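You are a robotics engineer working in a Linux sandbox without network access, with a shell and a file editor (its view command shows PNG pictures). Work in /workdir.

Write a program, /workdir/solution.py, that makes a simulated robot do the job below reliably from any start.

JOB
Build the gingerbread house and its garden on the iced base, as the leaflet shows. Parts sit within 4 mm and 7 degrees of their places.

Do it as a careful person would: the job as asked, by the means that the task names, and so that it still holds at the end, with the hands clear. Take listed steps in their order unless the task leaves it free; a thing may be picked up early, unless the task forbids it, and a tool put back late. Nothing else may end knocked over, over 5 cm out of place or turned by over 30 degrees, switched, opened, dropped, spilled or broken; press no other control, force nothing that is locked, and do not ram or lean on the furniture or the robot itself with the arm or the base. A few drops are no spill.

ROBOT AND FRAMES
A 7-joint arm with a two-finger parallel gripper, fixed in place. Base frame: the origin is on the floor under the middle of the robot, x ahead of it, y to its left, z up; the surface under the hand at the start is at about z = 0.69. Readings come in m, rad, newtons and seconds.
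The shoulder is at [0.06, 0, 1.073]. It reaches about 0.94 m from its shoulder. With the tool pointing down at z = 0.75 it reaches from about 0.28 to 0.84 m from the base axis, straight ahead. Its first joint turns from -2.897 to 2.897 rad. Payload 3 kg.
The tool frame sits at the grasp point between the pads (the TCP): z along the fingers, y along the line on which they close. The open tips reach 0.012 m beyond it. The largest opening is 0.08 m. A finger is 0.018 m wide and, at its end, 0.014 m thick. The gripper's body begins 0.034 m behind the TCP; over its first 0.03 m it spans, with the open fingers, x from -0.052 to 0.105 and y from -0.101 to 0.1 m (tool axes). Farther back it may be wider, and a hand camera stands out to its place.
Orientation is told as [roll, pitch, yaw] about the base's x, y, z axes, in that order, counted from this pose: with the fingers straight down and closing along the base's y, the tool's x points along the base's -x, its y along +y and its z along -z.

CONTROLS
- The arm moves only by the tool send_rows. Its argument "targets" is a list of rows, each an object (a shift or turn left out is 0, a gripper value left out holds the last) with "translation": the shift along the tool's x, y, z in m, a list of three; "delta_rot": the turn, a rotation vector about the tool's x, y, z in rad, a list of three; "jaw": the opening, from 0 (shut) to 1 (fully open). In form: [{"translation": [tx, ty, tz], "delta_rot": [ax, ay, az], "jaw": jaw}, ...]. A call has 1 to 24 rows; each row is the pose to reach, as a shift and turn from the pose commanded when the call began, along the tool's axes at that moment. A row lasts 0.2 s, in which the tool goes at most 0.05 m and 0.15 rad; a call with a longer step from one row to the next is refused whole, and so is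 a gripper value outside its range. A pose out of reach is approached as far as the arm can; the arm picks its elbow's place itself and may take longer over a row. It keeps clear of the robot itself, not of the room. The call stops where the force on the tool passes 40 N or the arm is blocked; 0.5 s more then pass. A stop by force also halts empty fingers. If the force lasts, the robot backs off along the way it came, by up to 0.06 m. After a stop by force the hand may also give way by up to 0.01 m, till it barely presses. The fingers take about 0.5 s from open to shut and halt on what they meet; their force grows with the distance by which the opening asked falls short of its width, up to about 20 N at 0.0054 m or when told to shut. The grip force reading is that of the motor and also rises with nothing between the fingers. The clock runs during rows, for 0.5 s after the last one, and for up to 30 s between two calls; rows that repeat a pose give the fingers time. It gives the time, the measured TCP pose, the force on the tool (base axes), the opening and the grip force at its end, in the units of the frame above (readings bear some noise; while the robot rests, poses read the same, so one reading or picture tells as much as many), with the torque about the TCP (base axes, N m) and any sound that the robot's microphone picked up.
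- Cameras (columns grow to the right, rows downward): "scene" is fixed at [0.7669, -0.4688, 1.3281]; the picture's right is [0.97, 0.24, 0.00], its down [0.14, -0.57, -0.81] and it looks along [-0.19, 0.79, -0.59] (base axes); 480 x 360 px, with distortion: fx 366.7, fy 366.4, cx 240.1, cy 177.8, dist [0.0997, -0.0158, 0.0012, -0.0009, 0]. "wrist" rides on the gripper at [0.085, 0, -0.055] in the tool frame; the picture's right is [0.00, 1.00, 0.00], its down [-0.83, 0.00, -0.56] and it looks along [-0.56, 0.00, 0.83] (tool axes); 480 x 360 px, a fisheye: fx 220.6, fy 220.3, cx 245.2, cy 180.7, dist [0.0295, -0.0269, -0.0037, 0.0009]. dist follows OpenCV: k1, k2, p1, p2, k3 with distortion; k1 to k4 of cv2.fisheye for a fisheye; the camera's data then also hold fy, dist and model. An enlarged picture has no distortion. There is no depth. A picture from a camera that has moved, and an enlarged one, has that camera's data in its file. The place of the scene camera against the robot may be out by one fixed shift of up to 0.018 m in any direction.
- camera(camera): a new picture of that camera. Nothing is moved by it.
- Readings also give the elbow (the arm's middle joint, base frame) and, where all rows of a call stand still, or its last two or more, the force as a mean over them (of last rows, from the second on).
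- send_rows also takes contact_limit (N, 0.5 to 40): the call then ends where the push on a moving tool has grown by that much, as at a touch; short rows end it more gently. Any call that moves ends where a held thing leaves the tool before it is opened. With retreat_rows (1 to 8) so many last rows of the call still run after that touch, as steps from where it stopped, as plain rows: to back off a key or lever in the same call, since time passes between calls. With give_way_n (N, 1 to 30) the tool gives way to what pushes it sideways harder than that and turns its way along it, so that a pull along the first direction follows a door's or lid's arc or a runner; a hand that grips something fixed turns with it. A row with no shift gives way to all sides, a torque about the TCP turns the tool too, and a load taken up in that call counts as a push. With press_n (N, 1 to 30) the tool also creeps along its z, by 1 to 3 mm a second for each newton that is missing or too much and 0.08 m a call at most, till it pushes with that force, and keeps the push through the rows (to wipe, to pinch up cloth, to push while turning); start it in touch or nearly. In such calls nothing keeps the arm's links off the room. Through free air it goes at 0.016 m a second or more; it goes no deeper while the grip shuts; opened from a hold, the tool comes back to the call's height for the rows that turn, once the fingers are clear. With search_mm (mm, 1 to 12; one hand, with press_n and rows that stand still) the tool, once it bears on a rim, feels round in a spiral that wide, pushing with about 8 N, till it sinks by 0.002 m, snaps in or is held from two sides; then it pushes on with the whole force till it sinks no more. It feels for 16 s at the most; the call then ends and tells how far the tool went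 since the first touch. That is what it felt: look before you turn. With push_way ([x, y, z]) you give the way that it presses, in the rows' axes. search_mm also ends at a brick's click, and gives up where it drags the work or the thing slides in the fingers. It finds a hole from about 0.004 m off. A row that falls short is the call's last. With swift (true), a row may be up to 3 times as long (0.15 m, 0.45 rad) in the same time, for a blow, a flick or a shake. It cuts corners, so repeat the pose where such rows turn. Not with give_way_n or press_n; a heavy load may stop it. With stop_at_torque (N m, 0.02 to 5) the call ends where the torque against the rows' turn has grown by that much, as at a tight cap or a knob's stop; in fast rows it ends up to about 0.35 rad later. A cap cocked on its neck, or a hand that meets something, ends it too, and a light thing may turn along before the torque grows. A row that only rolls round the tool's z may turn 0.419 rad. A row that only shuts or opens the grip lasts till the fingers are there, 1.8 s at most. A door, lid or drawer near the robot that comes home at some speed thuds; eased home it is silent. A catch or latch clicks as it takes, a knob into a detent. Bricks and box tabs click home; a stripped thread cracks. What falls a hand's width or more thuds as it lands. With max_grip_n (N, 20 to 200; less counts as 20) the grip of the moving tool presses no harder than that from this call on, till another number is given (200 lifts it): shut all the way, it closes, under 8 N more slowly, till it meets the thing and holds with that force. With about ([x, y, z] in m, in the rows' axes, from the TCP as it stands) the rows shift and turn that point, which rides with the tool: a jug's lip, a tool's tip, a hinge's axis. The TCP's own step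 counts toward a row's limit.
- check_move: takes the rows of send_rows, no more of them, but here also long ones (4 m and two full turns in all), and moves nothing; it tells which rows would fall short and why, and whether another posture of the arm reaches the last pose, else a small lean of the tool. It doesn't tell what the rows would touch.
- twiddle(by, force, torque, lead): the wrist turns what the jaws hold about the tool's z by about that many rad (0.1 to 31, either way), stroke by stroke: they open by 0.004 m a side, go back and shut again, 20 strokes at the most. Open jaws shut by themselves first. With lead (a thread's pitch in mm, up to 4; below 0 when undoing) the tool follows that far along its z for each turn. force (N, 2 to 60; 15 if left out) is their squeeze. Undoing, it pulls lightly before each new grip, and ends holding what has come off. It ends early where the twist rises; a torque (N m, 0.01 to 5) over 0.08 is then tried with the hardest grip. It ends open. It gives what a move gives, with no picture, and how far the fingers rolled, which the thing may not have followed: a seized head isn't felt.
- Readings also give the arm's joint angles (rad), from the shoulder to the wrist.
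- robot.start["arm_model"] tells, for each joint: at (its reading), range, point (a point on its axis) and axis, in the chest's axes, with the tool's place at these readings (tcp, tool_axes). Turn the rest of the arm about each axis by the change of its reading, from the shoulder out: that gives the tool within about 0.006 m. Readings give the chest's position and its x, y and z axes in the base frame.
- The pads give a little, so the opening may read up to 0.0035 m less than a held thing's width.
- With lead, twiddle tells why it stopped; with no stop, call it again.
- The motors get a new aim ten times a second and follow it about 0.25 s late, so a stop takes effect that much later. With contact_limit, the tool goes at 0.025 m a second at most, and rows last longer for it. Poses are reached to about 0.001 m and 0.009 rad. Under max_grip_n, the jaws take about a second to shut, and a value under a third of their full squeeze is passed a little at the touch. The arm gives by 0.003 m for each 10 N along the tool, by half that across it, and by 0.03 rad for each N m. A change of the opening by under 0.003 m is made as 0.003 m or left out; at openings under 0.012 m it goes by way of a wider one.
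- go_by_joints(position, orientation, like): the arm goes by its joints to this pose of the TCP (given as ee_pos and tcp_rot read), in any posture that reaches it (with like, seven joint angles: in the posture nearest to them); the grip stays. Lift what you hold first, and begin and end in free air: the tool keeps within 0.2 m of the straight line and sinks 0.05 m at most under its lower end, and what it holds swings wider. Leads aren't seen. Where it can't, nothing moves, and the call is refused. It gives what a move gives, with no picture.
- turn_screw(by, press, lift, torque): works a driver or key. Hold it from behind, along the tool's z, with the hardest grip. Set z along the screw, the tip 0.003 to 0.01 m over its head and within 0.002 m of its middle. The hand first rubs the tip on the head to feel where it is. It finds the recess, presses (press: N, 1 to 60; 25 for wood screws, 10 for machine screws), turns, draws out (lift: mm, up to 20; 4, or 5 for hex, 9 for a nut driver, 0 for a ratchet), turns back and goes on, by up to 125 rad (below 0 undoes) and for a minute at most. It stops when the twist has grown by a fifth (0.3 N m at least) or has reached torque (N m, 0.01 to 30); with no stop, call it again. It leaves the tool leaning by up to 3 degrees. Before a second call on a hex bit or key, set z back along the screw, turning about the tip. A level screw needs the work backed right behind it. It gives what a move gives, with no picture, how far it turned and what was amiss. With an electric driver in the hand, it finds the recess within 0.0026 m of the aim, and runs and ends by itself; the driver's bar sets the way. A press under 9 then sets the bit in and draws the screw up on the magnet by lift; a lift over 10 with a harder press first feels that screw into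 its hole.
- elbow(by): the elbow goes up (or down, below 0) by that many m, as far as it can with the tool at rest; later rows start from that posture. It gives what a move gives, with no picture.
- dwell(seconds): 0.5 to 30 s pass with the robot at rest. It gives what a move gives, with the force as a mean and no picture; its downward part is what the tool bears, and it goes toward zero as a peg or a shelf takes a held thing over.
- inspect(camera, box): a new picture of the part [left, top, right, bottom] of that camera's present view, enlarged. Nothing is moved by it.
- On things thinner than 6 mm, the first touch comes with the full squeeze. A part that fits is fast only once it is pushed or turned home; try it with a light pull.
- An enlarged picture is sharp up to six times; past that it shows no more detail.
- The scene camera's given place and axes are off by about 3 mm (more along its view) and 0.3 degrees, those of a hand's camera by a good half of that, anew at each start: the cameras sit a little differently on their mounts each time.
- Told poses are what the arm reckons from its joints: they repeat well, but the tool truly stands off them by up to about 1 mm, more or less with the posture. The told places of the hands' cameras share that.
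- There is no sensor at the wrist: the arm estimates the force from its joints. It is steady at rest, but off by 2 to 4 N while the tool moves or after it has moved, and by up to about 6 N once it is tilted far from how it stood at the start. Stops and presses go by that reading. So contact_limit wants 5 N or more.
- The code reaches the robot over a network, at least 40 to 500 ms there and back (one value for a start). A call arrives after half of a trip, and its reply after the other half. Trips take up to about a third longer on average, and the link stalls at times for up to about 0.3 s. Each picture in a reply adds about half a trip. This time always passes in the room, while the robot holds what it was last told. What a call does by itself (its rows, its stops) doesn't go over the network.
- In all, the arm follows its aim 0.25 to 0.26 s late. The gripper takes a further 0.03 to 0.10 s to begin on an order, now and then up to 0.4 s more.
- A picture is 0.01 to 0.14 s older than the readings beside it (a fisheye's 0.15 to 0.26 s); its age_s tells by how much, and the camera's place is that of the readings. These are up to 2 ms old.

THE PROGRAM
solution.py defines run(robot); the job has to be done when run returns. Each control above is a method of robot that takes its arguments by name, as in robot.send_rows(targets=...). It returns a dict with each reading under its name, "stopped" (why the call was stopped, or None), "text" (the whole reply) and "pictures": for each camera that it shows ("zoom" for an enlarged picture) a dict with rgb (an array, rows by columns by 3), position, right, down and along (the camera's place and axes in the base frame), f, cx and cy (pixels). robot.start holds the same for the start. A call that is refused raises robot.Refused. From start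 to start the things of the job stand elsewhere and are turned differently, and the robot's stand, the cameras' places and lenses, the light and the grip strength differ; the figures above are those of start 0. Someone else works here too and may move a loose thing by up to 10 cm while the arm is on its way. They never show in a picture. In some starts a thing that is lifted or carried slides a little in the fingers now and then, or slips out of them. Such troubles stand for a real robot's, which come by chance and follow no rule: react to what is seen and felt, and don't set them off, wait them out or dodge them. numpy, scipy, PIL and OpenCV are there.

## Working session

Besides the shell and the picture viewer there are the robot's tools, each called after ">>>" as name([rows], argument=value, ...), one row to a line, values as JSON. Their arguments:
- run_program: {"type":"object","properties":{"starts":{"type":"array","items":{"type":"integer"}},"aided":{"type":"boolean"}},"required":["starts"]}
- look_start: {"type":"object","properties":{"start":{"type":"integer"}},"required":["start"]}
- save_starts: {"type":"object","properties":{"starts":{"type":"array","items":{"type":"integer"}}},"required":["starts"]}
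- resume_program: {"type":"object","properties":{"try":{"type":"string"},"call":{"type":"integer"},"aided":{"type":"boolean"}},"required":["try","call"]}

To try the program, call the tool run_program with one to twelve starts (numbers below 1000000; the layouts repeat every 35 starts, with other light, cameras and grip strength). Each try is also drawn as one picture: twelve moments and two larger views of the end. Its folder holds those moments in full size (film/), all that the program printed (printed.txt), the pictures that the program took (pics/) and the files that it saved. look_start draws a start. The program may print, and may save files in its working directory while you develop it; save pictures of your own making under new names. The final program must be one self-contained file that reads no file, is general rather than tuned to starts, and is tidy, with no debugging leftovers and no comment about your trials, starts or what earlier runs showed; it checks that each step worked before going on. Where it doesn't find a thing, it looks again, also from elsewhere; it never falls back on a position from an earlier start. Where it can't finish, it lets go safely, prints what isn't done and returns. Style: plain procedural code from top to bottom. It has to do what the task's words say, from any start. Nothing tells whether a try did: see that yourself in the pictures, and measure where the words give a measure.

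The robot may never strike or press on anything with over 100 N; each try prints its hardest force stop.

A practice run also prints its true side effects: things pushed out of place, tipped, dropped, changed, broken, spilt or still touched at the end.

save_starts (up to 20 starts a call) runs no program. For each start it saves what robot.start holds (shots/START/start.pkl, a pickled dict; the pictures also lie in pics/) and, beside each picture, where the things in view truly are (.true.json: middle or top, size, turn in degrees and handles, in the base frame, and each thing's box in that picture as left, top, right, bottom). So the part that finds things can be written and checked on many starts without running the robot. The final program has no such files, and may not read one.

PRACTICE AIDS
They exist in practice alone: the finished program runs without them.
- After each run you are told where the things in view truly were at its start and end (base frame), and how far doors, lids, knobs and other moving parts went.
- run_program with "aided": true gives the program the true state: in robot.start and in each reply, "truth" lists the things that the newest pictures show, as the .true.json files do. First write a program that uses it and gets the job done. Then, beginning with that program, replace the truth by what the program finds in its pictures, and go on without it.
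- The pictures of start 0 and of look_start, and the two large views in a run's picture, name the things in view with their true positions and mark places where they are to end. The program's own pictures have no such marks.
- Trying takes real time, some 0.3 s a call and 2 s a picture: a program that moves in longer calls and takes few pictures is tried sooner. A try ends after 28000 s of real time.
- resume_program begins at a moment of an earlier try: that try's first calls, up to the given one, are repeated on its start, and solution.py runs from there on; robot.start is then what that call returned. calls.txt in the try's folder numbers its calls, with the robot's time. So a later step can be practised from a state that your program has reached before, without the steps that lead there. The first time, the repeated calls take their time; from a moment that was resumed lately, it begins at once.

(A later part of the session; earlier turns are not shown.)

```bash
cd /workdir && cat src/e_find.py src/f_plan.py
```

```text
# ---------------------------------------------------------------- finding the parts

def has_colour(view, colour):
    """How much each pixel has a colour, from 0 to 1."""
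    if colour not in view:
        logs = np.log((cv2.GaussianBlur(view['rgb'], (0, 0), .6) + 8.) / (STATE['white'][view['camera']] + 8.))
        features = logs[..., 0] - logs[..., 1], logs[..., 2] - logs[..., 1], logs.max(2)
        depth = np.min([np.minimum(f - low, high - f) for f, (low, high) in zip(features, COLOURS[colour])], 0)
        view[colour] = (depth / .14 + .5).clip(0, 1).astype(np.float32)
    return view[colour]


def likeness(view, colour, distance):
    """The same, with stripes and thin lines of icing filled in."""
    size = 2 * int((4 if colour == 'pale red' else 1.6) * view['f'] / distance) + 3
    return cv2.morphologyEx(has_colour(view, colour), cv2.MORPH_CLOSE,
                            cv2.getStructuringElement(cv2.MORPH_ELLIPSE, (size, size)))


def silhouette(view, faces):
    mask = np.zeros(view['rgb'].shape[:2], np.uint8)
    ends = np.cumsum([len(face) for face in faces])[:-1]
    for pixels in np.split(project(view, np.vstack(faces)).clip(-3000, 3000), ends):
        cv2.fillPoly(mask, [(pixels * 16).astype(np.int32)], 1, shift=4)
    return mask


def open_view(view):
    """The pixels of a picture that neither the hand nor the rim of the lens covers."""
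    if 'open' not in view:
        mask = (cv2.blur(view['rgb'].max(2), (7, 7)) > 15).astype(np.uint8)
        for box in hand_boxes(view['gap'])[:5 if view['camera'] == 'wrist' else None]:
            corners = box_corners(box)
            lines = np.linspace(corners[:, None], corners[None], 7).reshape(-1, 3)
            pixels = project(view, apply(view['tool'], lines)).clip(-3000, 3000)
            cv2.fillConvexPoly(mask, cv2.convexHull(pixels.astype(np.int32)), 0)
        view['open'] = cv2.erode(mask, np.ones((7, 7)))
    return view['open']


def covered_by(view, part):
    return cv2.dilate(silhouette(view, [apply(part['pose'], face) for face in SHAPES[part['kind']]['faces']]),
                      np.ones((3, 3)))


def colour_volume(views, colour, cells):
    """For cells in the house frame, how much the pictures agree on a colour that no known part explains."""
    total, weights = 0, 0
    for view in views:
        if 'pixels' not in view:
            points = apply(STATE['house'], cells).reshape(-1, cells.shape[2], 3)
            view['pixels'] = project(view, points).astype(np.float32)
            view['nearness'] = (250 / norm(points - view['pose'][:3, 3], axis=-1)).astype(np.float32) ** 3
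        free = view['unexplained'].astype(np.float32)
        total = total + view['nearness'] * sample(free * likeness(view, colour, 250), view['pixels'])
        weights = weights + view['nearness'] * sample(free, view['pixels'])
    return (total / np.maximum(weights, .4)).reshape(cells.shape[:3]) ** 2


def candidates(volume, cells, kind, rest):
    """The places where a part that rests in some way fits the colour volume best, as (score, pose)."""
    templates, floor = [], cells[0, 0, 0]
    for name in ('within', 'around'):
        points = apply(rest, SHAPES[kind][name]) - [0, 0, floor[2]]
        if np.ptp(points[:, 2]) > 20:
            points = points[(abs((points[:, 2] + 3) % 6 - 3) <= 1.5) & (points[:, 2] > 8)]
        templates.append(points[::len(points) // 150 + 1])
    core = templates[0][norm(templates[0][:, :2], axis=1) < 9]
    column = volume[np.unique((core[:, 2] / 6).round().astype(int))].mean(0)
    seeds = np.argwhere(cv2.dilate(column, np.ones((5, 5))) > .3)
    scores = []
    for yaw in range(0, 180, 5):
        means = []
        for points in templates:
            x, y, z = (apply(turn('z', yaw), points) / [3, 3, 6]).round().astype(int).T
            means.append(volume.take(np.ravel_multi_index((z.clip(0), seeds[:, :1] + y, seeds[:, 1:] + x), volume.shape,
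                                                          mode='clip')).mean(1))
        scores.append(means[0] - means[1])
    best, yaws, found = np.max(scores, 0), 5 * np.argmax(scores, 0), []
    while len(found) < 4 and best.max(initial=0) > .2:
        i = best.argmax()
        found.append((best[i], STATE['house'] @ shift(*cells[0][tuple(seeds[i])][:2], 0) @ turn('z', yaws[i]) @ rest))
        best[norm(seeds - seeds[i], axis=1) < 9] = 0
    return found


def fit_part(views, kind, pose, slack, reaches=(6, 4, 2.5, 1.5)):
    """Fits a part's pose to its outline in the pictures, searching as far as the reaches, in mm.

    The slack tells how far it may shift (mm) and turn (mrad) in its own frame. Also gives the share of the visible
    outline that agrees.
    """
    model, slack, values = SHAPES[kind], np.array(slack, float), np.zeros(6)
    distances = [norm(apply(pose, model['within'].mean(0)) - view['pose'][:3, 3]) for view in views]
    images = [likeness(view, COLOUR_OF[kind], distance) for view, distance in zip(views, distances)]
    masks = [open_view(view) for view in views]

    def misses(values):
        trial = pose @ nudge(values * slack)
        return np.concatenate([((project(view, apply(trial, points)) - edges) * outward).sum(1)
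                               for view, (points, edges, outward) in zip(views, found)] + [2 * values])

    for reach in reaches:
        found, visible, trial = [], 1, pose @ nudge(values * slack)
        for view, distance, image, mask in zip(views, distances, images, masks):
            body = cv2.GaussianBlur(silhouette(view, [apply(trial, f) for f in model['faces']]).astype(np.float32),
                                    (0, 0), 1.5)
            pixels = project(view, apply(trial, model['edges']))
            slope = np.stack([sample(cv2.Sobel(body, -1, 1 - i, i), pixels[None])[0] for i in (0, 1)], 1)
            on_rim = (sample(body, pixels[None])[0] < .75) & (norm(slope, axis=1) > 1)
            on_rim &= sample(mask, pixels[None])[0] > 0
            outward = -slope[on_rim] / norm(slope[on_rim], axis=1, keepdims=True)
            edges, height = find_edges(image, pixels[on_rim], outward, max(2, reach * view['f'] / distance))
            good = height > .55
            found.append((model['edges'][on_rim][good], edges[good], outward[good]))
            visible += on_rim.sum()
        scale = np.mean([view['f'] / distance for view, distance in zip(views, distances)])
        values = least_squares(misses, values, loss='soft_l1', f_scale=max(.5, reach * scale / 8)).x
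    return pose @ nudge(values * slack), (np.abs(misses(values)[:-6]) < max(1.5, .8 * scale)).sum() / visible


def search(views, wanted):
    """Looks for parts of the wanted kinds, the large ones first, and adds them to the known parts."""
    cells = np.stack([grid(np.arange(-480, 480, 3.), np.arange(-270, 190, 3.), MAT + z) for z in range(3, 125, 6)])
    for view in views:
        view.pop('pixels', None)
        view['unexplained'] = open_view(view).copy()
        for part in STATE['parts']:
            view['unexplained'] &= 1 - covered_by(view, part)
    if 'mat' not in STATE:
        mat = cv2.erode((colour_volume(views, 'mat', cells)[0] > .5).astype(np.uint8), np.ones((5, 5)))
        STATE['mat'] = cv2.convexHull(cells[0][mat > 0][:, :2].astype(np.float32))
    for kind in [kind for kind in SHAPES if kind in wanted]:
        rated = []
        for score, pose in candidates(colour_volume(views, COLOUR_OF[kind], cells), cells, kind, shift(0, 0, MAT)):
            if cv2.pointPolygonTest(STATE['mat'], tuple((inv(STATE['house']) @ pose)[:2, 3]), True) < -15:
                score /= 3
            nearest = sorted(views, key=lambda view: norm(view['pose'][:3, 3] - pose[:3, 3]))[:4]
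            pose, share = fit_part(nearest, kind, pose, (3, 3, 0, 0, 0, 15), (4, 2))
            rated.append((score * share, pose, nearest))
        note(kind, [round(r[0], 2) for r in rated])
        missing = wanted.count(kind)
        for rating, pose, nearest in sorted(rated, key=lambda entry: -entry[0]):
            if missing and rating > .15 and all(norm(pose[:3, 3] - p['pose'][:3, 3]) > 16 for p in STATE['parts']):
                missing -= 1
                middle = apply(pose, grid(np.arange(-20, 21.), np.arange(40, 90.), 0)[..., [0, 2, 1]])
                pink = max(sample(has_colour(view, 'pink'), project(view, middle)).mean() for view in nearest)
                STATE['parts'].append({'kind': kind, 'pose': pose, 'placed': False, 'pink': pink})
                for view in views:
                    view['unexplained'] &= 1 - covered_by(view, STATE['parts'][-1])


# ---------------------------------------------------------------- planning

def obstacles(without=None):
    """Points on the icing, on the parts, and in the room behind the base that is left to the leaflet."""
    icing = grid(np.arange(PLATE_X[0], PLATE_X[1] + 1, 5), np.arange(PLATE_Y[0], PLATE_Y[1] + 1, 5), 0)
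    leaflet = apply(shift(0, 135, MAT) @ turn('x', 72), grid(np.arange(-160, 161, 10), np.arange(0, 290, 10), 0))
    fixed = apply(STATE['house'], np.vstack([icing.reshape(-1, 3), leaflet.reshape(-1, 3)]))
    return np.vstack([fixed] + [skin(part) for part in STATE['parts'] if part is not without])


def skin(part):
    return apply(part['pose'], SHAPES[part['kind']]['skin'])


def box_distances(boxes, pose, points):
    """How far each box, given in the frame of a pose, stays from the points and the mat; 20 mm at the most."""
    local = apply(inv(pose), points)
    local = local[((local > boxes[:, :3].min(0) - 20) & (local < boxes[:, 3:].max(0) + 20)).all(1)]
    apart = np.maximum(boxes[:, None, :3] - local, local - boxes[:, None, 3:]).clip(0)
    lowest = pose[2, 3] + np.minimum(boxes[:, :3] * pose[2, :3], boxes[:, 3:] * pose[2, :3]).sum(1)
    return np.minimum(norm(apart, axis=-1).min(1, initial=20), lowest - STATE['house'][2, 3] - MAT)


def clearance(pose, gap, points):
    """The room around the hand; the fingers are allowed 4 mm less than the rest."""
    distances = box_distances(hand_boxes(gap), pose, points)
    return min(distances[:4].min() + 4, distances[4:].min())


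def effort(spot):
    """Grows as the arm gets stretched or folded, or as its last joint nears a stop."""
    twist = abs(spot[3] - bearing(spot) - 45)
    return (max(0, stretch(spot) - 650) / 15 + max(0, 280 - stretch(spot)) / 15 + max(0, twist - 125) / 12
            + max(0, stretch(spot) - 700) / 3 + 99 * (stretch(spot) > 716))


def travel(goal, gap=None, load=None):
    """Takes the hand up, across and down to a spot, no higher than it and its load (part, pose in the hand) need."""
    here, points = spot_of(STATE['aim']), obstacles(load and load[0])
    width = max(gap or 0, opening())

    def free(spot):
        if load:
            body = SHAPES[load[0]['kind']]['skin']
            if box_distances(np.r_[body.min(0), body.max(0)][None], pose_of(spot) @ load[1], points)[0] < 12:
                return False
        return clearance(pose_of(spot), width, points) >= 14

    for height in np.arange(min(here[2], goal[2]), 1100, 15):
        start, end = at_height(here, max(here[2], height)), at_height(goal, max(goal[2], height))
        if all(free(spot) for spot in cut_up([start, start, end], 15, 8)[::-1]):
            break
    return go(start, start, end, end, goal, goal, gap=gap)


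def grasps(kind):
    """The ways to hold a kind of part, as (cost, pose of the tool in the part's frame)."""
    _, heights, offsets, twist = GRIPS[kind]
    tilts = {'ridge stick': (0,), 'roof panel': (0, 15, -15)}.get(kind, (0, 12, -12, 22, -22, 30, -30, 38, -38, 46, -46))
    return [(abs(tilt) / 12 + rank / 2 + abs(x) / 8, turn('z', twist) @ pose_of([x, 0, z, 0, tilt]))
            for tilt in tilts for rank, z in enumerate(heights) for x in offsets]


def plans(part, goal):
    """Yields ways to move a part, the best first: the grasp, and the part's pose there and at its goal."""
    kind, others = part['kind'], obstacles(part)
    gap, rooms, options = GRIPS[kind][0] + 12, {}, []
    spins = range(0, 360, 15 if SHAPES[kind]['round'] and kind != 'ridge stick' else 180)
    ends = [[pose @ turn('z', spin) for spin in spins] for pose in (part['pose'], goal)]
    lifts, yaw = (0, SEATING[kind][1]), spot_of(STATE['aim'])[3]

    def room(end, spin, index):
        if (end, spin, index) not in rooms:
            pose = ends[end][spin] @ shift(0, 0, lifts[end])
            hand = pose @ choices[index][1]
            points = np.vstack([others, apply(pose, SHAPES[kind]['skin'])])
            least = clearance(hand, gap, points)
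            for away in (shift(0, 0, -15), shift(0, 0, -BACK_OFF)):
                least = min(least, clearance(hand @ away, gap, points)) if least > 3 else least
            for rise in (15, 40):
                least = min(least, clearance(shift(0, 0, rise) @ hand, gap, others)) if least > 3 else least
            rooms[end, spin, index] = least
        return rooms[end, spin, index]

    choices = grasps(kind)
    for index, (cost, grasp) in enumerate(choices):
        picks, puts = [[(effort(spot), spin, spot[3]) for spin, spot in enumerate(spot_of(p @ grasp) for p in poses)]
                       for poses in ends]
        options += [(cost + e0 + e1 + (abs(y0 - y1) + abs(y0 - yaw)) / 150, index, s0, s1)
                    for e0, s0, y0 in picks for e1, s1, y1 in puts if e0 + e1 < 99]
    options.sort()
    for low, high in ((7.5, 99), (5.5, 7.5), (4.5, 5.5)):
        for _, index, s0, s1 in options:
            if room(1, s1, index) >= low and low <= min(room(0, s0, index), room(1, s1, index)) < high:
                note('plan', round(_, 1), index, s0, s1, 'room', round(room(0, s0, index), 1), round(room(1, s1, index), 1))
                yield choices[index][1], ends[0][s0], ends[1][s1]


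def workable_plan(part, goal):
    """The best plan whose whole way the arm can follow, or None."""
    for count, (grasp, source, target) in enumerate(plans(part, goal)):
        pick, put = spot_of(source @ grasp), spot_of(target @ grasp)
        above_pick, above_put = moved(pick, (0, 0, 100)), moved(put, (0, 0, 100))
        if reachable(above_pick, pick, above_pick, above_put, put):
            return grasp, source, target
        if count > 40:
            break
    return None


def spot_above(pose, kind, yaw):
    """A spot with this yaw from which the wrist camera looks down on a part as steeply as it can, or None."""
    body, points = apply(pose, SHAPES[kind]['skin']), obstacles()
    top = np.r_[body[:, :2].mean(0), body[:, 2].max()]
    spots = [(abs(34 - tilt - above) / 8 + distance / 50, viewpoint(top, yaw, tilt, distance, above))
             for tilt in (-15, 0, 15, 30, 45) for above in (19, 0) for distance in (130, 160, 200, 250)]
    for _, spot in sorted(spots, key=lambda entry: entry[0] + effort(entry[1])):
        if clearance(pose_of(spot), 40, points) >= 15 and reachable(spot):
            return spot
    return None
```

```bash
cd /workdir && cat src/g_job.py dev/tail_log.py mk.sh
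```

```text
# ---------------------------------------------------------------- the job

def survey_spots():
    """Spots for pictures of the whole mat: along its front, and back over its middle with the hand turned."""
    house = STATE['house']
    front = [spot_of(house @ pose_of([x, -110, 250, 90, -5])) for x in (-330, -210, -90, 90, 210, 330)]
    middle = []
    for x in (330, 210, 90, -90, -210, -330):
        point = apply(house, [x, -30, 0])
        middle.append(min((viewpoint(point, heading(house) + yaw, 15, 290, 19) for yaw in (0, 180)),
                          key=lambda spot: effort(spot) + abs(spot[3] - (middle or front)[-1][3]) / 60))
    return front + middle


def survey(spots):
    """Takes pictures from the spots and looks in them for the parts that are not known."""
    views = []
    for spot in spots:
        if reachable(spot) and travel(spot, gap=80):
            views.append(photo('wrist'))
            keep('survey', views[-1])
            if 'scene' not in STATE['white'] and abs(apply(inv(STATE['house']), spot[:3])[0]) > 300:
                calibrate_scene()
    wanted = [kind for _, kind, _ in STEPS]
    for part in STATE['parts']:
        wanted.remove(part['kind'])
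    if views:
        search(views, wanted)


def outline_box(kind, pose):
    body = SHAPES[kind]['skin']
    return apply(pose, box_corners(np.r_[body.min(0) - 5, body.max(0) + 5]))


def measure(part, yaw):
    """Looks down on a standing part and measures its place. False if it is not there."""
    kind = part['kind']
    spot = spot_above(part['pose'], kind, yaw)
    if spot is None or not travel(spot, gap=GRIPS[kind][0] + 12):
        return False
    view = close_up('wrist', outline_box(kind, part['pose']))
    pose, share = fit_part([view], kind, part['pose'], (5, 5, 0, 0, 0, 200), (6, 4, 2.5, 1.5, 1))
    keep('look', view, kind=kind, before=part['pose'], pose=pose, share=share)
    note('look', round(share, 2), small(inv(part['pose']) @ pose))
    part['pose'] = pose
    return share > .4


def settle(point, target, axis):
    """Shifts the tool until a point that rides with it is at the target, above all across the axis."""
    for _ in range(4):
        error = target - apply(tool(), point)
        if norm(np.cross(error, axis)) < .35 and norm(error) < .9:
            break
        go(moved(spot_of(STATE['aim']), error))
    note('settled', _, (target - apply(tool(), point)).round(2))


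def set_jaws(gap, rows=1, **options):
    STATE['reading'] = STATE['robot'].send_rows(targets=[{'jaw': gap / 80}] * rows, **options)


def holds(kind):
    return abs(opening() + 1 - GRIPS[kind][0]) < 2.5


def pick_up(part, grasp, source):
    """Takes a part and lifts it clear of its holder. Gives its pose in the hand, or None."""
    kind, hand = part['kind'], source @ grasp
    gap = GRIPS[kind][0] + 12
    if not travel(spot_of(hand @ shift(0, 0, -BACK_OFF)), gap):
        return None
    keep('pregrasp', close_up('wrist', outline_box(kind, source)), kind=kind, pose=source)
    if go(spot_of(hand), stride=4, contact_limit=8):
        settle(np.zeros(3), hand[:3, 3], hand[:3, 2])
        error = inv(hand) @ tool()
        swing = np.degrees(np.arctan2(error[0, 2], error[2, 2]))
        held = inv(grasp @ shift(error[0, 3], 0, error[2, 3]) @ turn('y', swing))
        set_jaws(0, 3, max_grip_n=20)
        note('grip', small(error), opening(), STATE['reading']['grasp_force'], STATE['reading']['force'], STATE['reading']['joint angles'])
        if holds(kind) and go(moved(spot_of(STATE['aim']), (0, 0, 20)), stride=4) and holds(kind):
            keep('lifted', close_up('wrist', outline_box(kind, tool() @ held)), kind=kind, held=held)
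            return held
    note('pick failed', STATE['reading']['text'])
    let_go(kind)
    return None


def let_go(kind):
    set_jaws(GRIPS[kind][0] + 12, 2)
    go(spot_of(STATE['aim'] @ shift(0, 0, -BACK_OFF)), stride=8)


def insert(kind, held, target):
    """Lowers the held part into its seat, trying a little to each side where it meets a rim. True once it is in."""
    entry, early = SEATING[kind]
    up, foot, height = target[:3, 2], held[:3, 3], entry + 2
    for offset in FEELING:
        settle(foot, apply(target, [*offset, height]), up)
        height = apply(inv(target) @ tool(), foot)[2]
        bottom = early or -1
        go(moved(spot_of(STATE['aim']), (bottom - height) * up), stride=1.2, contact_limit=7)
        height = apply(inv(target) @ tool(), foot)[2]
        note('insert', offset, small(inv(target) @ tool() @ held), STATE['reading']['stopped'], STATE['reading']['force'], STATE['reading']['ft_torque'], opening())
        if not holds(kind):
            return False
        if height < early + 1.5:
            return True
        height += 2.5
        go(moved(spot_of(STATE['aim']), 2.5 * up))
    return False


FEELING = [(0, 0), (0, 1), (0, -1), (1.2, 0), (-1.2, 0), (0, 0), (1.2, 1), (-1.2, -1), (1.2, -1), (-1.2, 1), (0, 2), (0, -2), (2.4, 0), (-2.4, 0)]


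def put_down(part, held, target):
    """Carries the held part to its place, puts it in and lets go. True if it went in."""
    kind = part['kind']

    def over(*offset):
        return spot_of(target @ shift(*offset) @ inv(held))

    hover = over(0, 0, SEATING[kind][0] + 6)
    lead_in = moved(hover, STATE['house'][:3, :3] @ (0, -22, 6)) if kind == 'door' else over(0, 0, {'wall': 72}.get(kind, SEATING[kind][0] + 20))
    ok = travel(lead_in, load=(part, held))
    note('carried', ok, opening(), STATE['reading']['stopped'], STATE['reading']['joint angles'])
    if not ok or not holds(kind):
        note(STATE['reading']['text'])
        return False
    if kind == 'wall':
        settle(held[:3, 3], apply(target, [0, 0, 72]), target[:3, 2])
    ok = go(hover, hover, stride=3, contact_limit=7)
    note('hover', ok, small(inv(target) @ tool() @ held), STATE['reading']['force'])
    box = outline_box(kind, tool() @ held)
    keep('hover', close_up('wrist', box), kind=kind, held=held, target=target)
    keep('hover base', close_up('wrist', np.vstack([box, apply(target, grid([-50, 50], [-60, 60], 13).reshape(-1, 3))])), kind=kind, held=held, target=target)
    keep('hover scene', close_up('scene', box), kind=kind, held=held, target=target)
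    done = insert(kind, held, target)
    part['pose'] = target if done else tool() @ held
    let_go(kind)
    keep('after', close_up('wrist', outline_box(kind, target)), kind=kind, target=target)
    keep('after scene', close_up('scene', outline_box(kind, target)), kind=kind, target=target)
    return done


def choose(name, kind):
    """The loose part to take for a step: the right gable, or else the one that stands nearest to the robot."""
    loose = [part for part in STATE['parts'] if part['kind'] == kind and not part['placed']]
    if kind == 'gable':
        loose = [part for part in loose if (part['pink'] > .15) == (name == 'heart gable')]
    return min(loose, key=lambda part: norm(part['pose'][:2, 3]), default=None)


def do_step(name, kind, place):
    goal = STATE['house'] @ place
    for attempt in range(3):
        note('=====', name, attempt, STATE['reading']['time_s'])
        if choose(name, kind) is None:
            survey(survey_spots())
            continue
        part = choose(name, kind)
        raise_elbow()
        plan = workable_plan(part, goal)
        if plan is None:
            return False
        if not measure(part, spot_of(plan[1] @ plan[0])[3]):
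            STATE['parts'] = [other for other in STATE['parts'] if other is not part]
            continue
        plan = workable_plan(part, goal)
        if plan is None:
            return False
        grasp, source, target = plan
        note('spots', spot_of(source @ grasp).round(), spot_of(target @ grasp).round())
        held = pick_up(part, grasp, source)
        if held is not None:
            part['placed'] = True
            return put_down(part, held, target)
    return False


def run(robot):
    STATE.update(robot=robot, reading=robot.start, parts=[], white={}, mount={'wrist': np.eye(4), 'scene': np.eye(4)})
    STATE['aim'] = tool()
    STATE['wrist camera'] = inv(tool()) @ as_view(robot.start['pictures']['wrist'], 'wrist')['pose']
    house = find_base()
    go(at_height(spot_of(STATE['aim']), max(tool()[2, 3], 980)))
    if house is None or not calibrate(house):
        print('Not done: the base was not found.')
        return
    survey(survey_spots())
    for name, kind, place in STEPS:
        if not do_step(name, kind, place):
            print('Not done:', name)
    travel(at_height(spot_of(STATE['aim']), 950))


# DEV
import pickle as _pk, time as _time
np.set_printoptions(suppress=True, linewidth=200, legacy='1.25')
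_T0 = _time.time()
_LAST = {}
def note(*a):
    with open('log.txt', 'a') as f: print(*a, file=f)
def small(T):
    return np.r_[T[:3, 3].round(2), (1e3 * Rotation.from_matrix(T[:3, :3]).as_rotvec()).round(0)]
def keep(label, view, **kw):
    if view is None:
        note('no view', label); return
    v = {k: x for k, x in view.items() if k not in COLOURS and k not in ('rgb', 'open', 'pixels', 'nearness', 'unexplained')}
    with open('keep.pkl', 'ab') as f:
        _pk.dump(dict(kw, label=label, view=v, call=_LAST['n'], truth=_LAST.get('truth'), house=STATE['house'], mount=dict(STATE['mount']), white=dict(STATE['white']),
                      cam=STATE['wrist camera'], parts=[dict(p) for p in STATE['parts']], time=STATE['reading']['time_s']), f)
class _Spy:
    def __init__(self, robot): self._r = robot; self.start = robot.start; self.Refused = robot.Refused; _LAST['n'] = 0
    def __getattr__(self, name):
        def call(**kw):
            _LAST['n'] += 1
            r = getattr(self._r, name)(**kw)
            if r.get('pictures'): _LAST['truth'] = r.get('truth')
            if name == 'check_move' and r.get('would fall short'): note('  #%d check:' % _LAST['n'], r['text'][:300].replace('\n', ' '))
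            if name != 'check_move' and (r.get('stopped') or 'sound' in r.get('text', '') or 'short' in r.get('text', '')):
                note('  #%d %s:' % (_LAST['n'], name), r.get('stopped'), {k: v for k, v in r.items() if k not in ('stopped', 'text', 'time_s', 'ee_pos', 'tcp_rot', 'force', 'ft_torque', 'width', 'grasp_force', 'joint angles', 'elbow', 'chest position', 'chest axes', 'pictures', 'truth')})
            return r
        return call
_run = run
def run(robot):
    _run(_Spy(robot))
    for i, (y, t) in enumerate(((90, 10), (0, 10))):
        s = viewpoint(apply(STATE['house'], [0, -35, 40]), heading(STATE['house']) + y, t, 260, 10)
        if reachable(s) and travel(s, gap=80): keep('end', close_up('wrist', np.vstack([base_corners(STATE['house']), apply(STATE['house'], [[0, 50, 120]])])))
    note('real', _time.time() - _T0, 'sim', STATE['reading']['time_s'])
#!/bin/bash
cd /workdir; cat src/*.py dev/tail_log.py > solution.py; cat src/*.py > dev/sol.py; cat >> dev/sol.py <<'X'
np.set_printoptions(suppress=True, linewidth=200, legacy='1.25')
def note(*a):
    if STATE.get('verbose'): print(*a)
def small(T):
    return np.r_[T[:3, 3].round(2), (1e3 * Rotation.from_matrix(T[:3, :3]).as_rotvec()).round(0)]
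def keep(*a,**k): pass
X
python3 -m pyflakes solution.py 2>/dev/null; python3 -c "import ast;ast.parse(open('solution.py').read())"
```

```bash
cd /workdir && ls runs/012_start0 | head -20; cut -c1-260 runs/012_start0/log.txt | head -120
```

```text
calls.txt
film
film.png
keep.pkl
log.txt
pics
printed.txt
solution.py
gable [0.88, 0.5, 0.09, 0.17]
wall [0.6, 0.68, 0.17, 0.17]
door [0.38, 0.24, 0.17, 0.06]
fence [0.82, 0.75, 0.2, 0.2]
tree foot [0.69, 0.66, 0.26, 0.21]
tree top [0.4, 0.41, 0.08]
roof panel [0.69, 0.69, 0.19, 0.2]
ridge stick [0.96, 0.49, 0.48, 0.26]
post [0.83, 0.8]
red gumdrop [0.94]
yellow gumdrop [0.57]
purple gumdrop [0.91]
===== heart gable 0 63.8
plan 0.0 0 1 1 room 10.0 10.0
look 1.0 [-0.29 -2.1   0.   -0.    0.   24.  ]
plan 0.0 0 1 1 room 10.0 10.0
spots [402. 580. 797. 135.   0.] [604. 307. 802. 135.   0.]
settled 1 [-0.08  0.16  0.22]
grip [0.16 0.06 0.22 5.   2.   5.  ] 7.5 19.9 [-1.6, 0.0, 1.6] [0.888, 0.764, 0.164, 1.691, -0.173, 0.702, -1.215]
carried True 7.5 None [0.401, 0.564, 0.117, 1.929, -0.105, 0.654, -1.773]
hover True [-0.06  0.01 19.18 -0.   -1.    0.  ] [-1.1, 0.1, 1.0]
settled 1 [-0.04 -0.25 -0.48]
insert (0, 0) [ 0.46  0.    0.08 -0.   -2.    0.  ] None [-2.2, 0.1, 3.9] [-0.02, 0.05, 0.08] 7.5
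===== window gable 0 105.3
plan 0.0 0 1 1 room 10.0 10.0
look 0.93 [-1.04 -0.86 -0.   -0.    0.    1.  ]
plan 0.0 0 1 1 room 10.0 10.0
spots [435. 441. 797. 135.   0.] [540. 244. 802. 135.   0.]
settled 0 [-0.26  0.09  0.14]
grip [ 0.25 -0.12  0.14  0.   -1.   -3.  ] 7.5 20.3 [1.3, 1.1, 2.0] [0.709, 0.55, 0.148, 2.096, -0.155, 0.506, -1.388]
carried True 7.5 None [0.332, 0.377, 0.129, 2.26, -0.106, 0.51, -1.808]
hover True [ 0.19  0.18 18.68 -2.   -3.   -1.  ] [-1.0, 0.5, 0.7]
settled 2 [ 0.07 -0.31  0.42]
  #99 send_rows: stopped in row 13: the force on the tool changed by as much as was asked; the commanded pose now lies on the row's line, as far along as the tool got {"joints allow a turn about the tool's z of": [4.712, -2.443], 'stopped in row 13': "the forc
insert (0, 0) [-0.66 -0.81  0.08 -2.   -3.   -1.  ] stopped in row 13: the force on the tool changed by as much as was asked; the commanded pose now lies on the row's line, as far along as the tool got [-0.3, 0.4, 1.6] [-0.03, 0.04, -0.01] 7.5
===== left wall 0 134.0
plan 1.6 6 1 0 room 10.0 9.9
look 0.95 [ -2.63  -0.51   0.    -0.    -0.   -13.  ]
plan 1.6 6 1 0 room 10.0 9.9
spots [373. 383. 762. 135.   0.] [541. 307. 767.  45.   0.]
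settled 3 [ 0.11  0.32 -0.54]
grip [ 0.14  0.31 -0.54  2.    3.    3.  ] 7.3 20.1 [-0.8, -1.0, 0.5] [0.642, 0.496, 0.194, 2.367, -0.325, 0.302, -1.23]
carried True 7.2 None [0.56, 0.431, 0.009, 2.145, -0.012, 0.569, -0.209]
settled 3 [ 0.41  0.27 -0.61]
  #124 send_rows: stopped in row 6: the force on the tool changed by as much as was asked; the commanded pose now lies on the row's line, as far along as the tool got {"joints allow a turn about the tool's z of": [2.967, -4.014], 'stopped in row 6': "the force
hover False [-0.    0.97 61.81  2.    6.   -1.  ] [-2.6, -0.1, 3.5]
settled 2 [-0.2   0.22 -0.21]
  #130 send_rows: stopped in row 5: the force on the tool changed by as much as was asked; the commanded pose now lies on the row's line, as far along as the tool got {"joints allow a turn about the tool's z of": [2.967, -4.014], 'stopped in row 5': "the force
insert (0, 0) [ 0.36 -0.23 13.51  2.    6.   -5.  ] stopped in row 5: the force on the tool changed by as much as was asked; the commanded pose now lies on the row's line, as far along as the tool got [-1.3, 0.4, 2.1] [-0.03, 0.03, -0.04] 6.8999999999999995
settled 3 [-0.12  0.09 -0.7 ]
  #135 send_rows: stopped in row 7: the force on the tool changed by as much as was asked; the commanded pose now lies on the row's line, as far along as the tool got {"joints allow a turn about the tool's z of": [2.967, -4.014], 'stopped in row 7': "the force
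insert (0, 1) [ 0.01  1.82 13.31  2.    6.   -3.  ] stopped in row 7: the force on the tool changed by as much as was asked; the commanded pose now lies on the row's line, as far along as the tool got [-2.1, -2.3, 2.6] [0.03, 0.01, -0.13] 6.8999999999999995
settled 3 [-0.17 -0.12 -0.3 ]
  #141 send_rows: stopped in row 7: the force on the tool changed by as much as was asked; the commanded pose now lies on the row's line, as far along as the tool got {"joints allow a turn about the tool's z of": [2.967, -4.014], 'stopped in row 7': "the force
insert (0, -1) [ -0.07  -1.27  13.41   7.     5.   -10.  ] stopped in row 7: the force on the tool changed by as much as was asked; the commanded pose now lies on the row's line, as far along as the tool got [-2.8, 0.8, 3.0] [0.07, 0.09, 0.07] 6.89999999999999
settled 3 [ 0.05 -1.03 -0.2 ]
  #147 send_rows: stopped in row 7: the force on the tool changed by as much as was asked; the commanded pose now lies on the row's line, as far along as the tool got {"joints allow a turn about the tool's z of": [2.967, -4.014], 'stopped in row 7': "the force
insert (1.2, 0) [ 1.19 -0.23 13.11 -5.    4.   -1.  ] stopped in row 7: the force on the tool changed by as much as was asked; the commanded pose now lies on the row's line, as far along as the tool got [-4.0, -1.6, 2.0] [-0.04, -0.11, -0.07] 6.899999999999999
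settled 3 [-0.09  0.32  0.  ]
  #152 send_rows: stopped in row 6: the force on the tool changed by as much as was asked; the commanded pose now lies on the row's line, as far along as the tool got {"joints allow a turn about the tool's z of": [2.967, -4.014], 'stopped in row 6': "the force
insert (-1.2, 0) [-1.36 -0.51 12.81 -5.    4.   -1.  ] stopped in row 6: the force on the tool changed by as much as was asked; the commanded pose now lies on the row's line, as far along as the tool got [-0.4, 1.9, 1.1] [-0.12, -0.02, -0.02] 6.899999999999999
settled 3 [-0.36  0.36 -0.  ]
  #158 send_rows: stopped in row 6: the force on the tool changed by as much as was asked; the commanded pose now lies on the row's line, as far along as the tool got {"joints allow a turn about the tool's z of": [2.967, -4.014], 'stopped in row 6': "the force
insert (0, 0) [-0.3  -1.01 13.21  2.    4.   -1.  ] stopped in row 6: the force on the tool changed by as much as was asked; the commanded pose now lies on the row's line, as far along as the tool got [-1.2, 0.2, 0.6] [-0.05, 0.07, 0.15] 6.8999999999999995
settled 3 [ 0.2  -0.28 -0.2 ]
  #163 send_rows: stopped in row 6: the force on the tool changed by as much as was asked; the commanded pose now lies on the row's line, as far along as the tool got {"joints allow a turn about the tool's z of": [2.967, -4.014], 'stopped in row 6': "the force
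insert (1.2, 1) [ 1.05  1.33 12.81  2.    4.   -3.  ] stopped in row 6: the force on the tool changed by as much as was asked; the commanded pose now lies on the row's line, as far along as the tool got [-2.3, -2.0, 1.0] [0.1, 0.05, 0.0] 6.8999999999999995
settled 2 [ 0.27  0.18 -0.1 ]
  #167 send_rows: stopped in row 7: the force on the tool changed by as much as was asked; the commanded pose now lies on the row's line, as far along as the tool got {"joints allow a turn about the tool's z of": [2.967, -4.014], 'stopped in row 7': "the force
insert (-1.2, -1) [-1.38 -1.36 12.61  2.    2.   -1.  ] stopped in row 7: the force on the tool changed by as much as was asked; the commanded pose now lies on the row's line, as far along as the tool got [0.5, -0.3, 0.4] [0.0, -0.08, -0.05] 6.8999999999999995
settled 2 [-0.13 -0.15 -0.4 ]
  #171 send_rows: stopped in row 7: the force on the tool changed by as much as was asked; the commanded pose now lies on the row's line, as far along as the tool got {"joints allow a turn about the tool's z of": [2.967, -4.014], 'stopped in row 7': "the force
insert (1.2, -1) [ 1.19 -0.91 12.52 -7.   11.   -3.  ] stopped in row 7: the force on the tool changed by as much as was asked; the commanded pose now lies on the row's line, as far along as the tool got [-3.9, -3.8, 1.6] [-0.06, 0.01, -0.03] 6.899999999999999
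settled 3 [ 0.44 -0.25 -0.4 ]
  #177 send_rows: stopped in row 6: the force on the tool changed by as much as was asked; the commanded pose now lies on the row's line, as far along as the tool got {"joints allow a turn about the tool's z of": [2.967, -4.014], 'stopped in row 6': "the force
insert (-1.2, 1) [-0.84  1.28 12.51  0.    6.   -3.  ] stopped in row 6: the force on the tool changed by as much as was asked; the commanded pose now lies on the row's line, as far along as the tool got [-2.2, -0.4, 0.7] [0.06, -0.15, 0.03] 6.8999999999999995
settled 2 [ 0.23 -0.25  0.4 ]
  #181 send_rows: stopped in row 6: the force on the tool changed by as much as was asked; the commanded pose now lies on the row's line, as far along as the tool got {"joints allow a turn about the tool's z of": [2.967, -4.014], 'stopped in row 6': "the force
insert (0, 2) [ 0.09  2.41 12.41  0.    7.   -3.  ] stopped in row 6: the force on the tool changed by as much as was asked; the commanded pose now lies on the row's line, as far along as the tool got [-3.1, -1.9, 0.9] [0.04, -0.03, -0.08] 6.8999999999999995
settled 3 [ 0.23 -0.27 -0.5 ]
  #187 send_rows: stopped in row 7: the force on the tool changed by as much as was asked; the commanded pose now lies on the row's line, as far along as the tool got {"joints allow a turn about the tool's z of": [2.967, -4.014], 'stopped in row 7': "the force
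insert (0, -2) [-0.03 -1.89 12.52  6.    9.   -8.  ] stopped in row 7: the force on the tool changed by as much as was asked; the commanded pose now lies on the row's line, as far along as the tool got [-3.2, 0.0, 1.3] [-0.08, 0.0, -0.08] 6.8999999999999995
settled 3 [ 0.02 -0.58  0.5 ]
  #193 send_rows: stopped in row 6: the force on the tool changed by as much as was asked; the commanded pose now lies on the row's line, as far along as the tool got {"joints allow a turn about the tool's z of": [2.967, -4.014], 'stopped in row 6': "the force
insert (2.4, 0) [ 2.39  0.69 12.31  2.    4.   -0.  ] stopped in row 6: the force on the tool changed by as much as was asked; the commanded pose now lies on the row's line, as far along as the tool got [-2.9, -2.4, 0.5] [-0.05, -0.02, 0.05] 6.8999999999999995
settled 2 [-0.2 -0.2 -0.1]
  #197 send_rows: stopped in row 6: the force on the tool changed by as much as was asked; the commanded pose now lies on the row's line, as far along as the tool got {"joints allow a turn about the tool's z of": [2.967, -4.014], 'stopped in row 6': "the force
insert (-2.4, 0) [-1.69 -0.14 12.21 -7.    6.   -0.  ] stopped in row 6: the force on the tool changed by as much as was asked; the commanded pose now lies on the row's line, as far along as the tool got [-0.9, -0.1, 0.7] [-0.06, 0.01, -0.01] 6.899999999999999
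===== right wall 0 246.7
plan 2.2 6 1 0 room 10.0 9.9
look 0.91 [ -1.31  -0.55  -0.    -0.     0.   -10.  ]
plan 1.6 6 1 0 room 10.0 9.9
spots [306. 485. 762. 135.   0.] [603. 245. 767.  45.   0.]
settled 3 [-0.18 -0.56  0.65]
grip [-0.26 -0.52  0.65  5.   -4.    5.  ] 7.5 20.3 [-0.5, 0.1, -0.4] [0.716, 0.606, 0.335, 2.185, -0.476, 0.414, -0.916]
  #219 send_rows: stopped in row 9: the held thing left the tool; the commanded pose is now the measured one {"joints allow a turn about the tool's z of": [2.967, -3.316], 'stopped in row 9': 'the held thing left the tool; the commanded pose is now the measure
carried False 0.0 stopped in row 9: the held thing left the tool; the commanded pose is now the measured one [0.461, 0.225, 0.374, 2.283, -0.131, 0.651, -0.838]
time_s: 268.9
ee_pos: [0.4159, 0.3955, 0.9014]
tcp_rot: [0.002, -0.004, 1.766]
force: [-0.9, -0.7, 0.2]
ft_torque: [0.02, -0.17, -0.02]
width: 0.0
grasp_force: 16.0
joint angles: [0.461, 0.225, 0.374, 2.283, -0.131, 0.651, -0.838]
elbow: [0.1769, 0.092, 1.3639]
joints allow a turn about the tool's z of: [2.967, -3.316]
chest position: [-0.0001, 0.0, 1.0731]
chest axes: [[1.0, -0.0001, 0.0], [0.0001, 1.0, 0.0], [0.0, 0.0, 1.0]]
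stopped in row 9: the held thing left the tool; the commanded pose is now the measured one
===== door 0 268.9
plan 7.5 22 0 1 room 10.0 7.8
look 0.66 [ 0.38  0.22  0.    0.   -0.   28.  ]
plan 6.9 22 0 1 room 10.0 7.8
spots [497. 491. 740. 225.  30.] [525. 229. 745. 225.  30.]
settled 3 [ 0.04 -0.39 -0.48]
grip [ 0.46 -0.3  -0.29 -0.   -0.   -3.  ] 26.8 19.6 [-0.2, 1.1, 0.8] [0.817, 0.885, -0.143, 1.717, -1.705, -0.127, -1.438]
carried True 26.8 None [0.419, 0.609, -0.187, 2.499, -0.703, -0.552, -2.923]
hover True [-0.8  -0.14 19.96  0.   -2.   -3.  ] [-1.4, 0.5, -0.6]
settled 3 [ 0.37 -0.42 -0.25]
```

```bash
cd /workdir && grep -n "=====" runs/012_start1/log.txt | tr '\n' ' '; echo; sed -n '/===== left roof/,/===== red gum/p' runs/012_start1/log.txt | cut -c1-300
```

```text
13:===== heart gable 0 53.7 24:===== window gable 0 90.9 36:===== left wall 0 118.8 49:===== right wall 0 154.0 62:===== door 0 188.2 74:===== left tree foot 0 224.6 86:===== right tree foot 0 259.2 105:===== left tree top 0 287.1 116:===== right tree top 0 321.4 127:===== left roof panel 0 355.2 178:===== right roof panel 0 442.5 189:===== ridge stick 0 470.2 190:===== red gumdrop 0 471.3 201:===== yellow gumdrop 0 499.2 212:===== purple gumdrop 0 533.2 223:===== left post 0 559.5 234:===== right post 0 592.4 245:===== left fence 0 628.1 271:===== right fence 0 683.9 
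===== left roof panel 0 355.2
plan 0.6 0 0 0 room 8.0 8.0
look 0.99 [-0.29  1.13  0.    0.    0.    3.  ]
plan 0.0 0 0 0 room 8.0 8.0
spots [ 424. -516.  726.  -90.   -0.] [ 499. -264.  813.  -90.  -45.]
settled 2 [-0.2   0.1   0.51]
grip [-0.1   0.2   0.51 -0.    5.    7.  ] 21.1 17.1 [-1.4, -0.6, 0.0] [-0.677, 0.85, -0.278, 1.805, 0.414, 0.55, 0.356]
carried True 20.7 None [0.867, 0.853, -1.133, 2.513, -0.211, 0.12, 1.721]
hover True [ 0.27 -1.12 12.43 -2.    2.   -0.  ] [-0.5, -2.1, 0.6]
settled 2 [0.12 0.46 0.59]
  #329 send_rows: stopped in row 5: the force on the tool changed by as much as was asked; the commanded pose now lies on the row's line, as far along as the tool got {"joints allow a turn about the tool's z of": [1.396, -6.109], 'stopped in row 5': "the force on the tool changed by as much as was a
insert (0, 0) [-0.49  0.75  6.57  1.    7.    0.  ] stopped in row 5: the force on the tool changed by as much as was asked; the commanded pose now lies on the row's line, as far along as the tool got [-1.3, -0.9, 0.1] [0.29, -0.1, 0.07] 20.7
settled 3 [0.65 0.32 0.31]
  #335 send_rows: stopped in row 8: the force on the tool changed by as much as was asked; the commanded pose now lies on the row's line, as far along as the tool got {"joints allow a turn about the tool's z of": [1.396, -6.109], 'stopped in row 8': "the force on the tool changed by as much as was a
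insert (0, 1) [ 0.43  0.99  5.15  2.   10.   -0.  ] stopped in row 8: the force on the tool changed by as much as was asked; the commanded pose now lies on the row's line, as far along as the tool got [-1.5, -0.8, 0.7] [0.18, -0.14, 0.12] 20.7
settled 2 [ 0.19 -0.12 -0.03]
  #339 send_rows: stopped in row 6: the force on the tool changed by as much as was asked; the commanded pose now lies on the row's line, as far along as the tool got {"joints allow a turn about the tool's z of": [1.396, -6.109], 'stopped in row 6': "the force on the tool changed by as much as was a
insert (0, -1) [-0.16 -0.4   5.01  3.    5.    0.  ] stopped in row 6: the force on the tool changed by as much as was asked; the commanded pose now lies on the row's line, as far along as the tool got [-2.0, 0.4, 1.6] [0.34, -0.13, 0.04] 20.7
settled 3 [-0.97  0.46 -0.02]
  #345 send_rows: stopped in row 5: the force on the tool changed by as much as was asked; the commanded pose now lies on the row's line, as far along as the tool got {"joints allow a turn about the tool's z of": [1.396, -6.109], 'stopped in row 5': "the force on the tool changed by as much as was a
insert (1.2, 0) [ 1.16  0.39  5.29 -2.    3.   -0.  ] stopped in row 5: the force on the tool changed by as much as was asked; the commanded pose now lies on the row's line, as far along as the tool got [-1.5, -0.6, 1.4] [0.3, -0.23, 0.12] 20.7
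settled 3 [ 0.04  1.05 -0.42]
  #351 send_rows: stopped in row 6: the force on the tool changed by as much as was asked; the commanded pose now lies on the row's line, as far along as the tool got {"joints allow a turn about the tool's z of": [1.396, -6.109], 'stopped in row 6': "the force on the tool changed by as much as was a
insert (-1.2, 0) [-0.89  0.79  5.08 -2.    3.   -0.  ] stopped in row 6: the force on the tool changed by as much as was asked; the commanded pose now lies on the row's line, as far along as the tool got [-1.4, -0.6, 0.7] [0.42, -0.17, 0.09] 20.7
settled 2 [-0.04 -0.23 -0.03]
  #355 send_rows: stopped in row 6: the force on the tool changed by as much as was asked; the commanded pose now lies on the row's line, as far along as the tool got {"joints allow a turn about the tool's z of": [1.396, -6.109], 'stopped in row 6': "the force on the tool changed by as much as was a
insert (0, 0) [-0.54  0.32  5.01 -1.    3.    1.  ] stopped in row 6: the force on the tool changed by as much as was asked; the commanded pose now lies on the row's line, as far along as the tool got [-1.7, -0.6, 1.1] [0.23, -0.29, 0.29] 20.7
settled 1 [-0.01  0.1  -0.37]
  #358 send_rows: stopped in row 5: the force on the tool changed by as much as was asked; the commanded pose now lies on the row's line, as far along as the tool got {"joints allow a turn about the tool's z of": [1.396, -6.109], 'stopped in row 5': "the force on the tool changed by as much as was a
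insert (1.2, 1) [ 1.44  0.93  5.15 -1.    3.    1.  ] stopped in row 5: the force on the tool changed by as much as was asked; the commanded pose now lies on the row's line, as far along as the tool got [-2.8, -1.4, 0.2] [0.25, -0.32, 0.12] 20.7
settled 3 [ 0.2   0.02 -0.38]
  #364 send_rows: stopped in row 7: the force on the tool changed by as much as was asked; the commanded pose now lies on the row's line, as far along as the tool got {"joints allow a turn about the tool's z of": [1.396, -6.109], 'stopped in row 7': "the force on the tool changed by as much as was a
insert (-1.2, -1) [-1.29 -1.13  5.29  1.    5.   -4.  ] stopped in row 7: the force on the tool changed by as much as was asked; the commanded pose now lies on the row's line, as far along as the tool got [-1.3, -1.5, 0.0] [0.35, -0.16, 0.05] 20.7
settled 3 [-0.04  0.42  0.31]
  #369 send_rows: stopped in row 6: the force on the tool changed by as much as was asked; the commanded pose now lies on the row's line, as far along as the tool got {"joints allow a turn about the tool's z of": [1.396, -6.109], 'stopped in row 6': "the force on the tool changed by as much as was a
insert (1.2, -1) [1.11 0.09 4.94 2.   2.   2.  ] stopped in row 6: the force on the tool changed by as much as was asked; the commanded pose now lies on the row's line, as far along as the tool got [-1.4, -0.5, 0.1] [0.18, -0.22, 0.13] 20.7
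settled 3 [-0.36 -0.8   1.13]
  #375 send_rows: stopped in row 5: the force on the tool changed by as much as was asked; the commanded pose now lies on the row's line, as far along as the tool got {"joints allow a turn about the tool's z of": [1.396, -6.109], 'stopped in row 5': "the force on the tool changed by as much as was a
insert (-1.2, 1) [-2.24  1.87  5.15  1.    3.    1.  ] stopped in row 5: the force on the tool changed by as much as was asked; the commanded pose now lies on the row's line, as far along as the tool got [-1.6, 0.1, 0.6] [0.22, -0.11, 0.19] 20.7
settled 1 [0.06 0.19 0.65]
  #378 send_rows: stopped in row 6: the force on the tool changed by as much as was asked; the commanded pose now lies on the row's line, as far along as the tool got {"joints allow a turn about the tool's z of": [1.396, -6.109], 'stopped in row 6': "the force on the tool changed by as much as was a
insert (0, 2) [-0.61  2.49  4.94  2.    3.    2.  ] stopped in row 6: the force on the tool changed by as much as was asked; the commanded pose now lies on the row's line, as far along as the tool got [-0.6, -0.1, 0.0] [0.15, -0.1, 0.1] 20.7
settled 3 [ 0.14  0.16 -0.01]
  #383 send_rows: stopped in row 4: the force on the tool changed by as much as was asked; the commanded pose now lies on the row's line, as far along as the tool got {"joints allow a turn about the tool's z of": [1.396, -6.109], 'stopped in row 4': "the force on the tool changed by as much as was a
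insert (0, -2) [-0.09 -2.01  5.14  2.    2.    2.  ] stopped in row 4: the force on the tool changed by as much as was asked; the commanded pose now lies on the row's line, as far along as the tool got [-2.2, -1.0, -0.3] [0.2, -0.18, 0.26] 20.7
settled 2 [-0.14 -0.1  -0.47]
  #387 send_rows: stopped in row 6: the force on the tool changed by as much as was asked; the commanded pose now lies on the row's line, as far along as the tool got {"joints allow a turn about the tool's z of": [1.396, -6.109], 'stopped in row 6': "the force on the tool changed by as much as was a
insert (2.4, 0) [ 2.71  0.35  4.51 -0.    0.    2.  ] stopped in row 6: the force on the tool changed by as much as was asked; the commanded pose now lies on the row's line, as far along as the tool got [-1.0, -0.3, 0.9] [0.0, -0.05, 0.1] 20.7
settled 2 [0.07 0.57 0.57]
  #391 send_rows: stopped in row 6: the force on the tool changed by as much as was asked; the commanded pose now lies on the row's line, as far along as the tool got {"joints allow a turn about the tool's z of": [1.396, -6.109], 'stopped in row 6': "the force on the tool changed by as much as was a
insert (-2.4, 0) [-3.34  0.38  5.08  2.    5.    2.  ] stopped in row 6: the force on the tool changed by as much as was asked; the commanded pose now lies on the row's line, as far along as the tool got [-2.1, 0.1, 1.8] [0.41, -0.08, 0.28] 20.7
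===== right roof panel 0 442.5
plan 0.3 0 0 0 room 8.0 8.0
look 0.99 [-0.09  0.7   0.    0.    0.    3.  ]
plan 0.3 0 0 0 room 8.0 8.0
spots [ 424. -632.  726.  -90.   -0.] [ 499. -357.  813.  -90.   45.]
settled 1 [-0.07 -0.1  -0.45]
grip [ 0.1   0.07 -0.45 -0.   -2.    5.  ] 21.1 19.4 [-1.5, -0.4, -0.5] [-1.0, 1.063, -0.063, 1.319, 0.079, 0.759, 0.49]
carried True 21.1 None [-0.983, 0.77, 0.141, 1.583, 0.394, 1.426, 0.541]
hover True [ 0.9  -0.84 14.06  5.   -5.   -2.  ] [-0.2, 0.1, 0.3]
settled 3 [-0.36  0.01 -0.14]
insert (0, 0) [-0.07  0.11  0.13  4.   -3.   -2.  ] None [1.3, -1.5, 2.8] [-0.24, -0.11, 0.21] 21.1
===== ridge stick 0 470.2
===== red gumdrop 0 471.3
```

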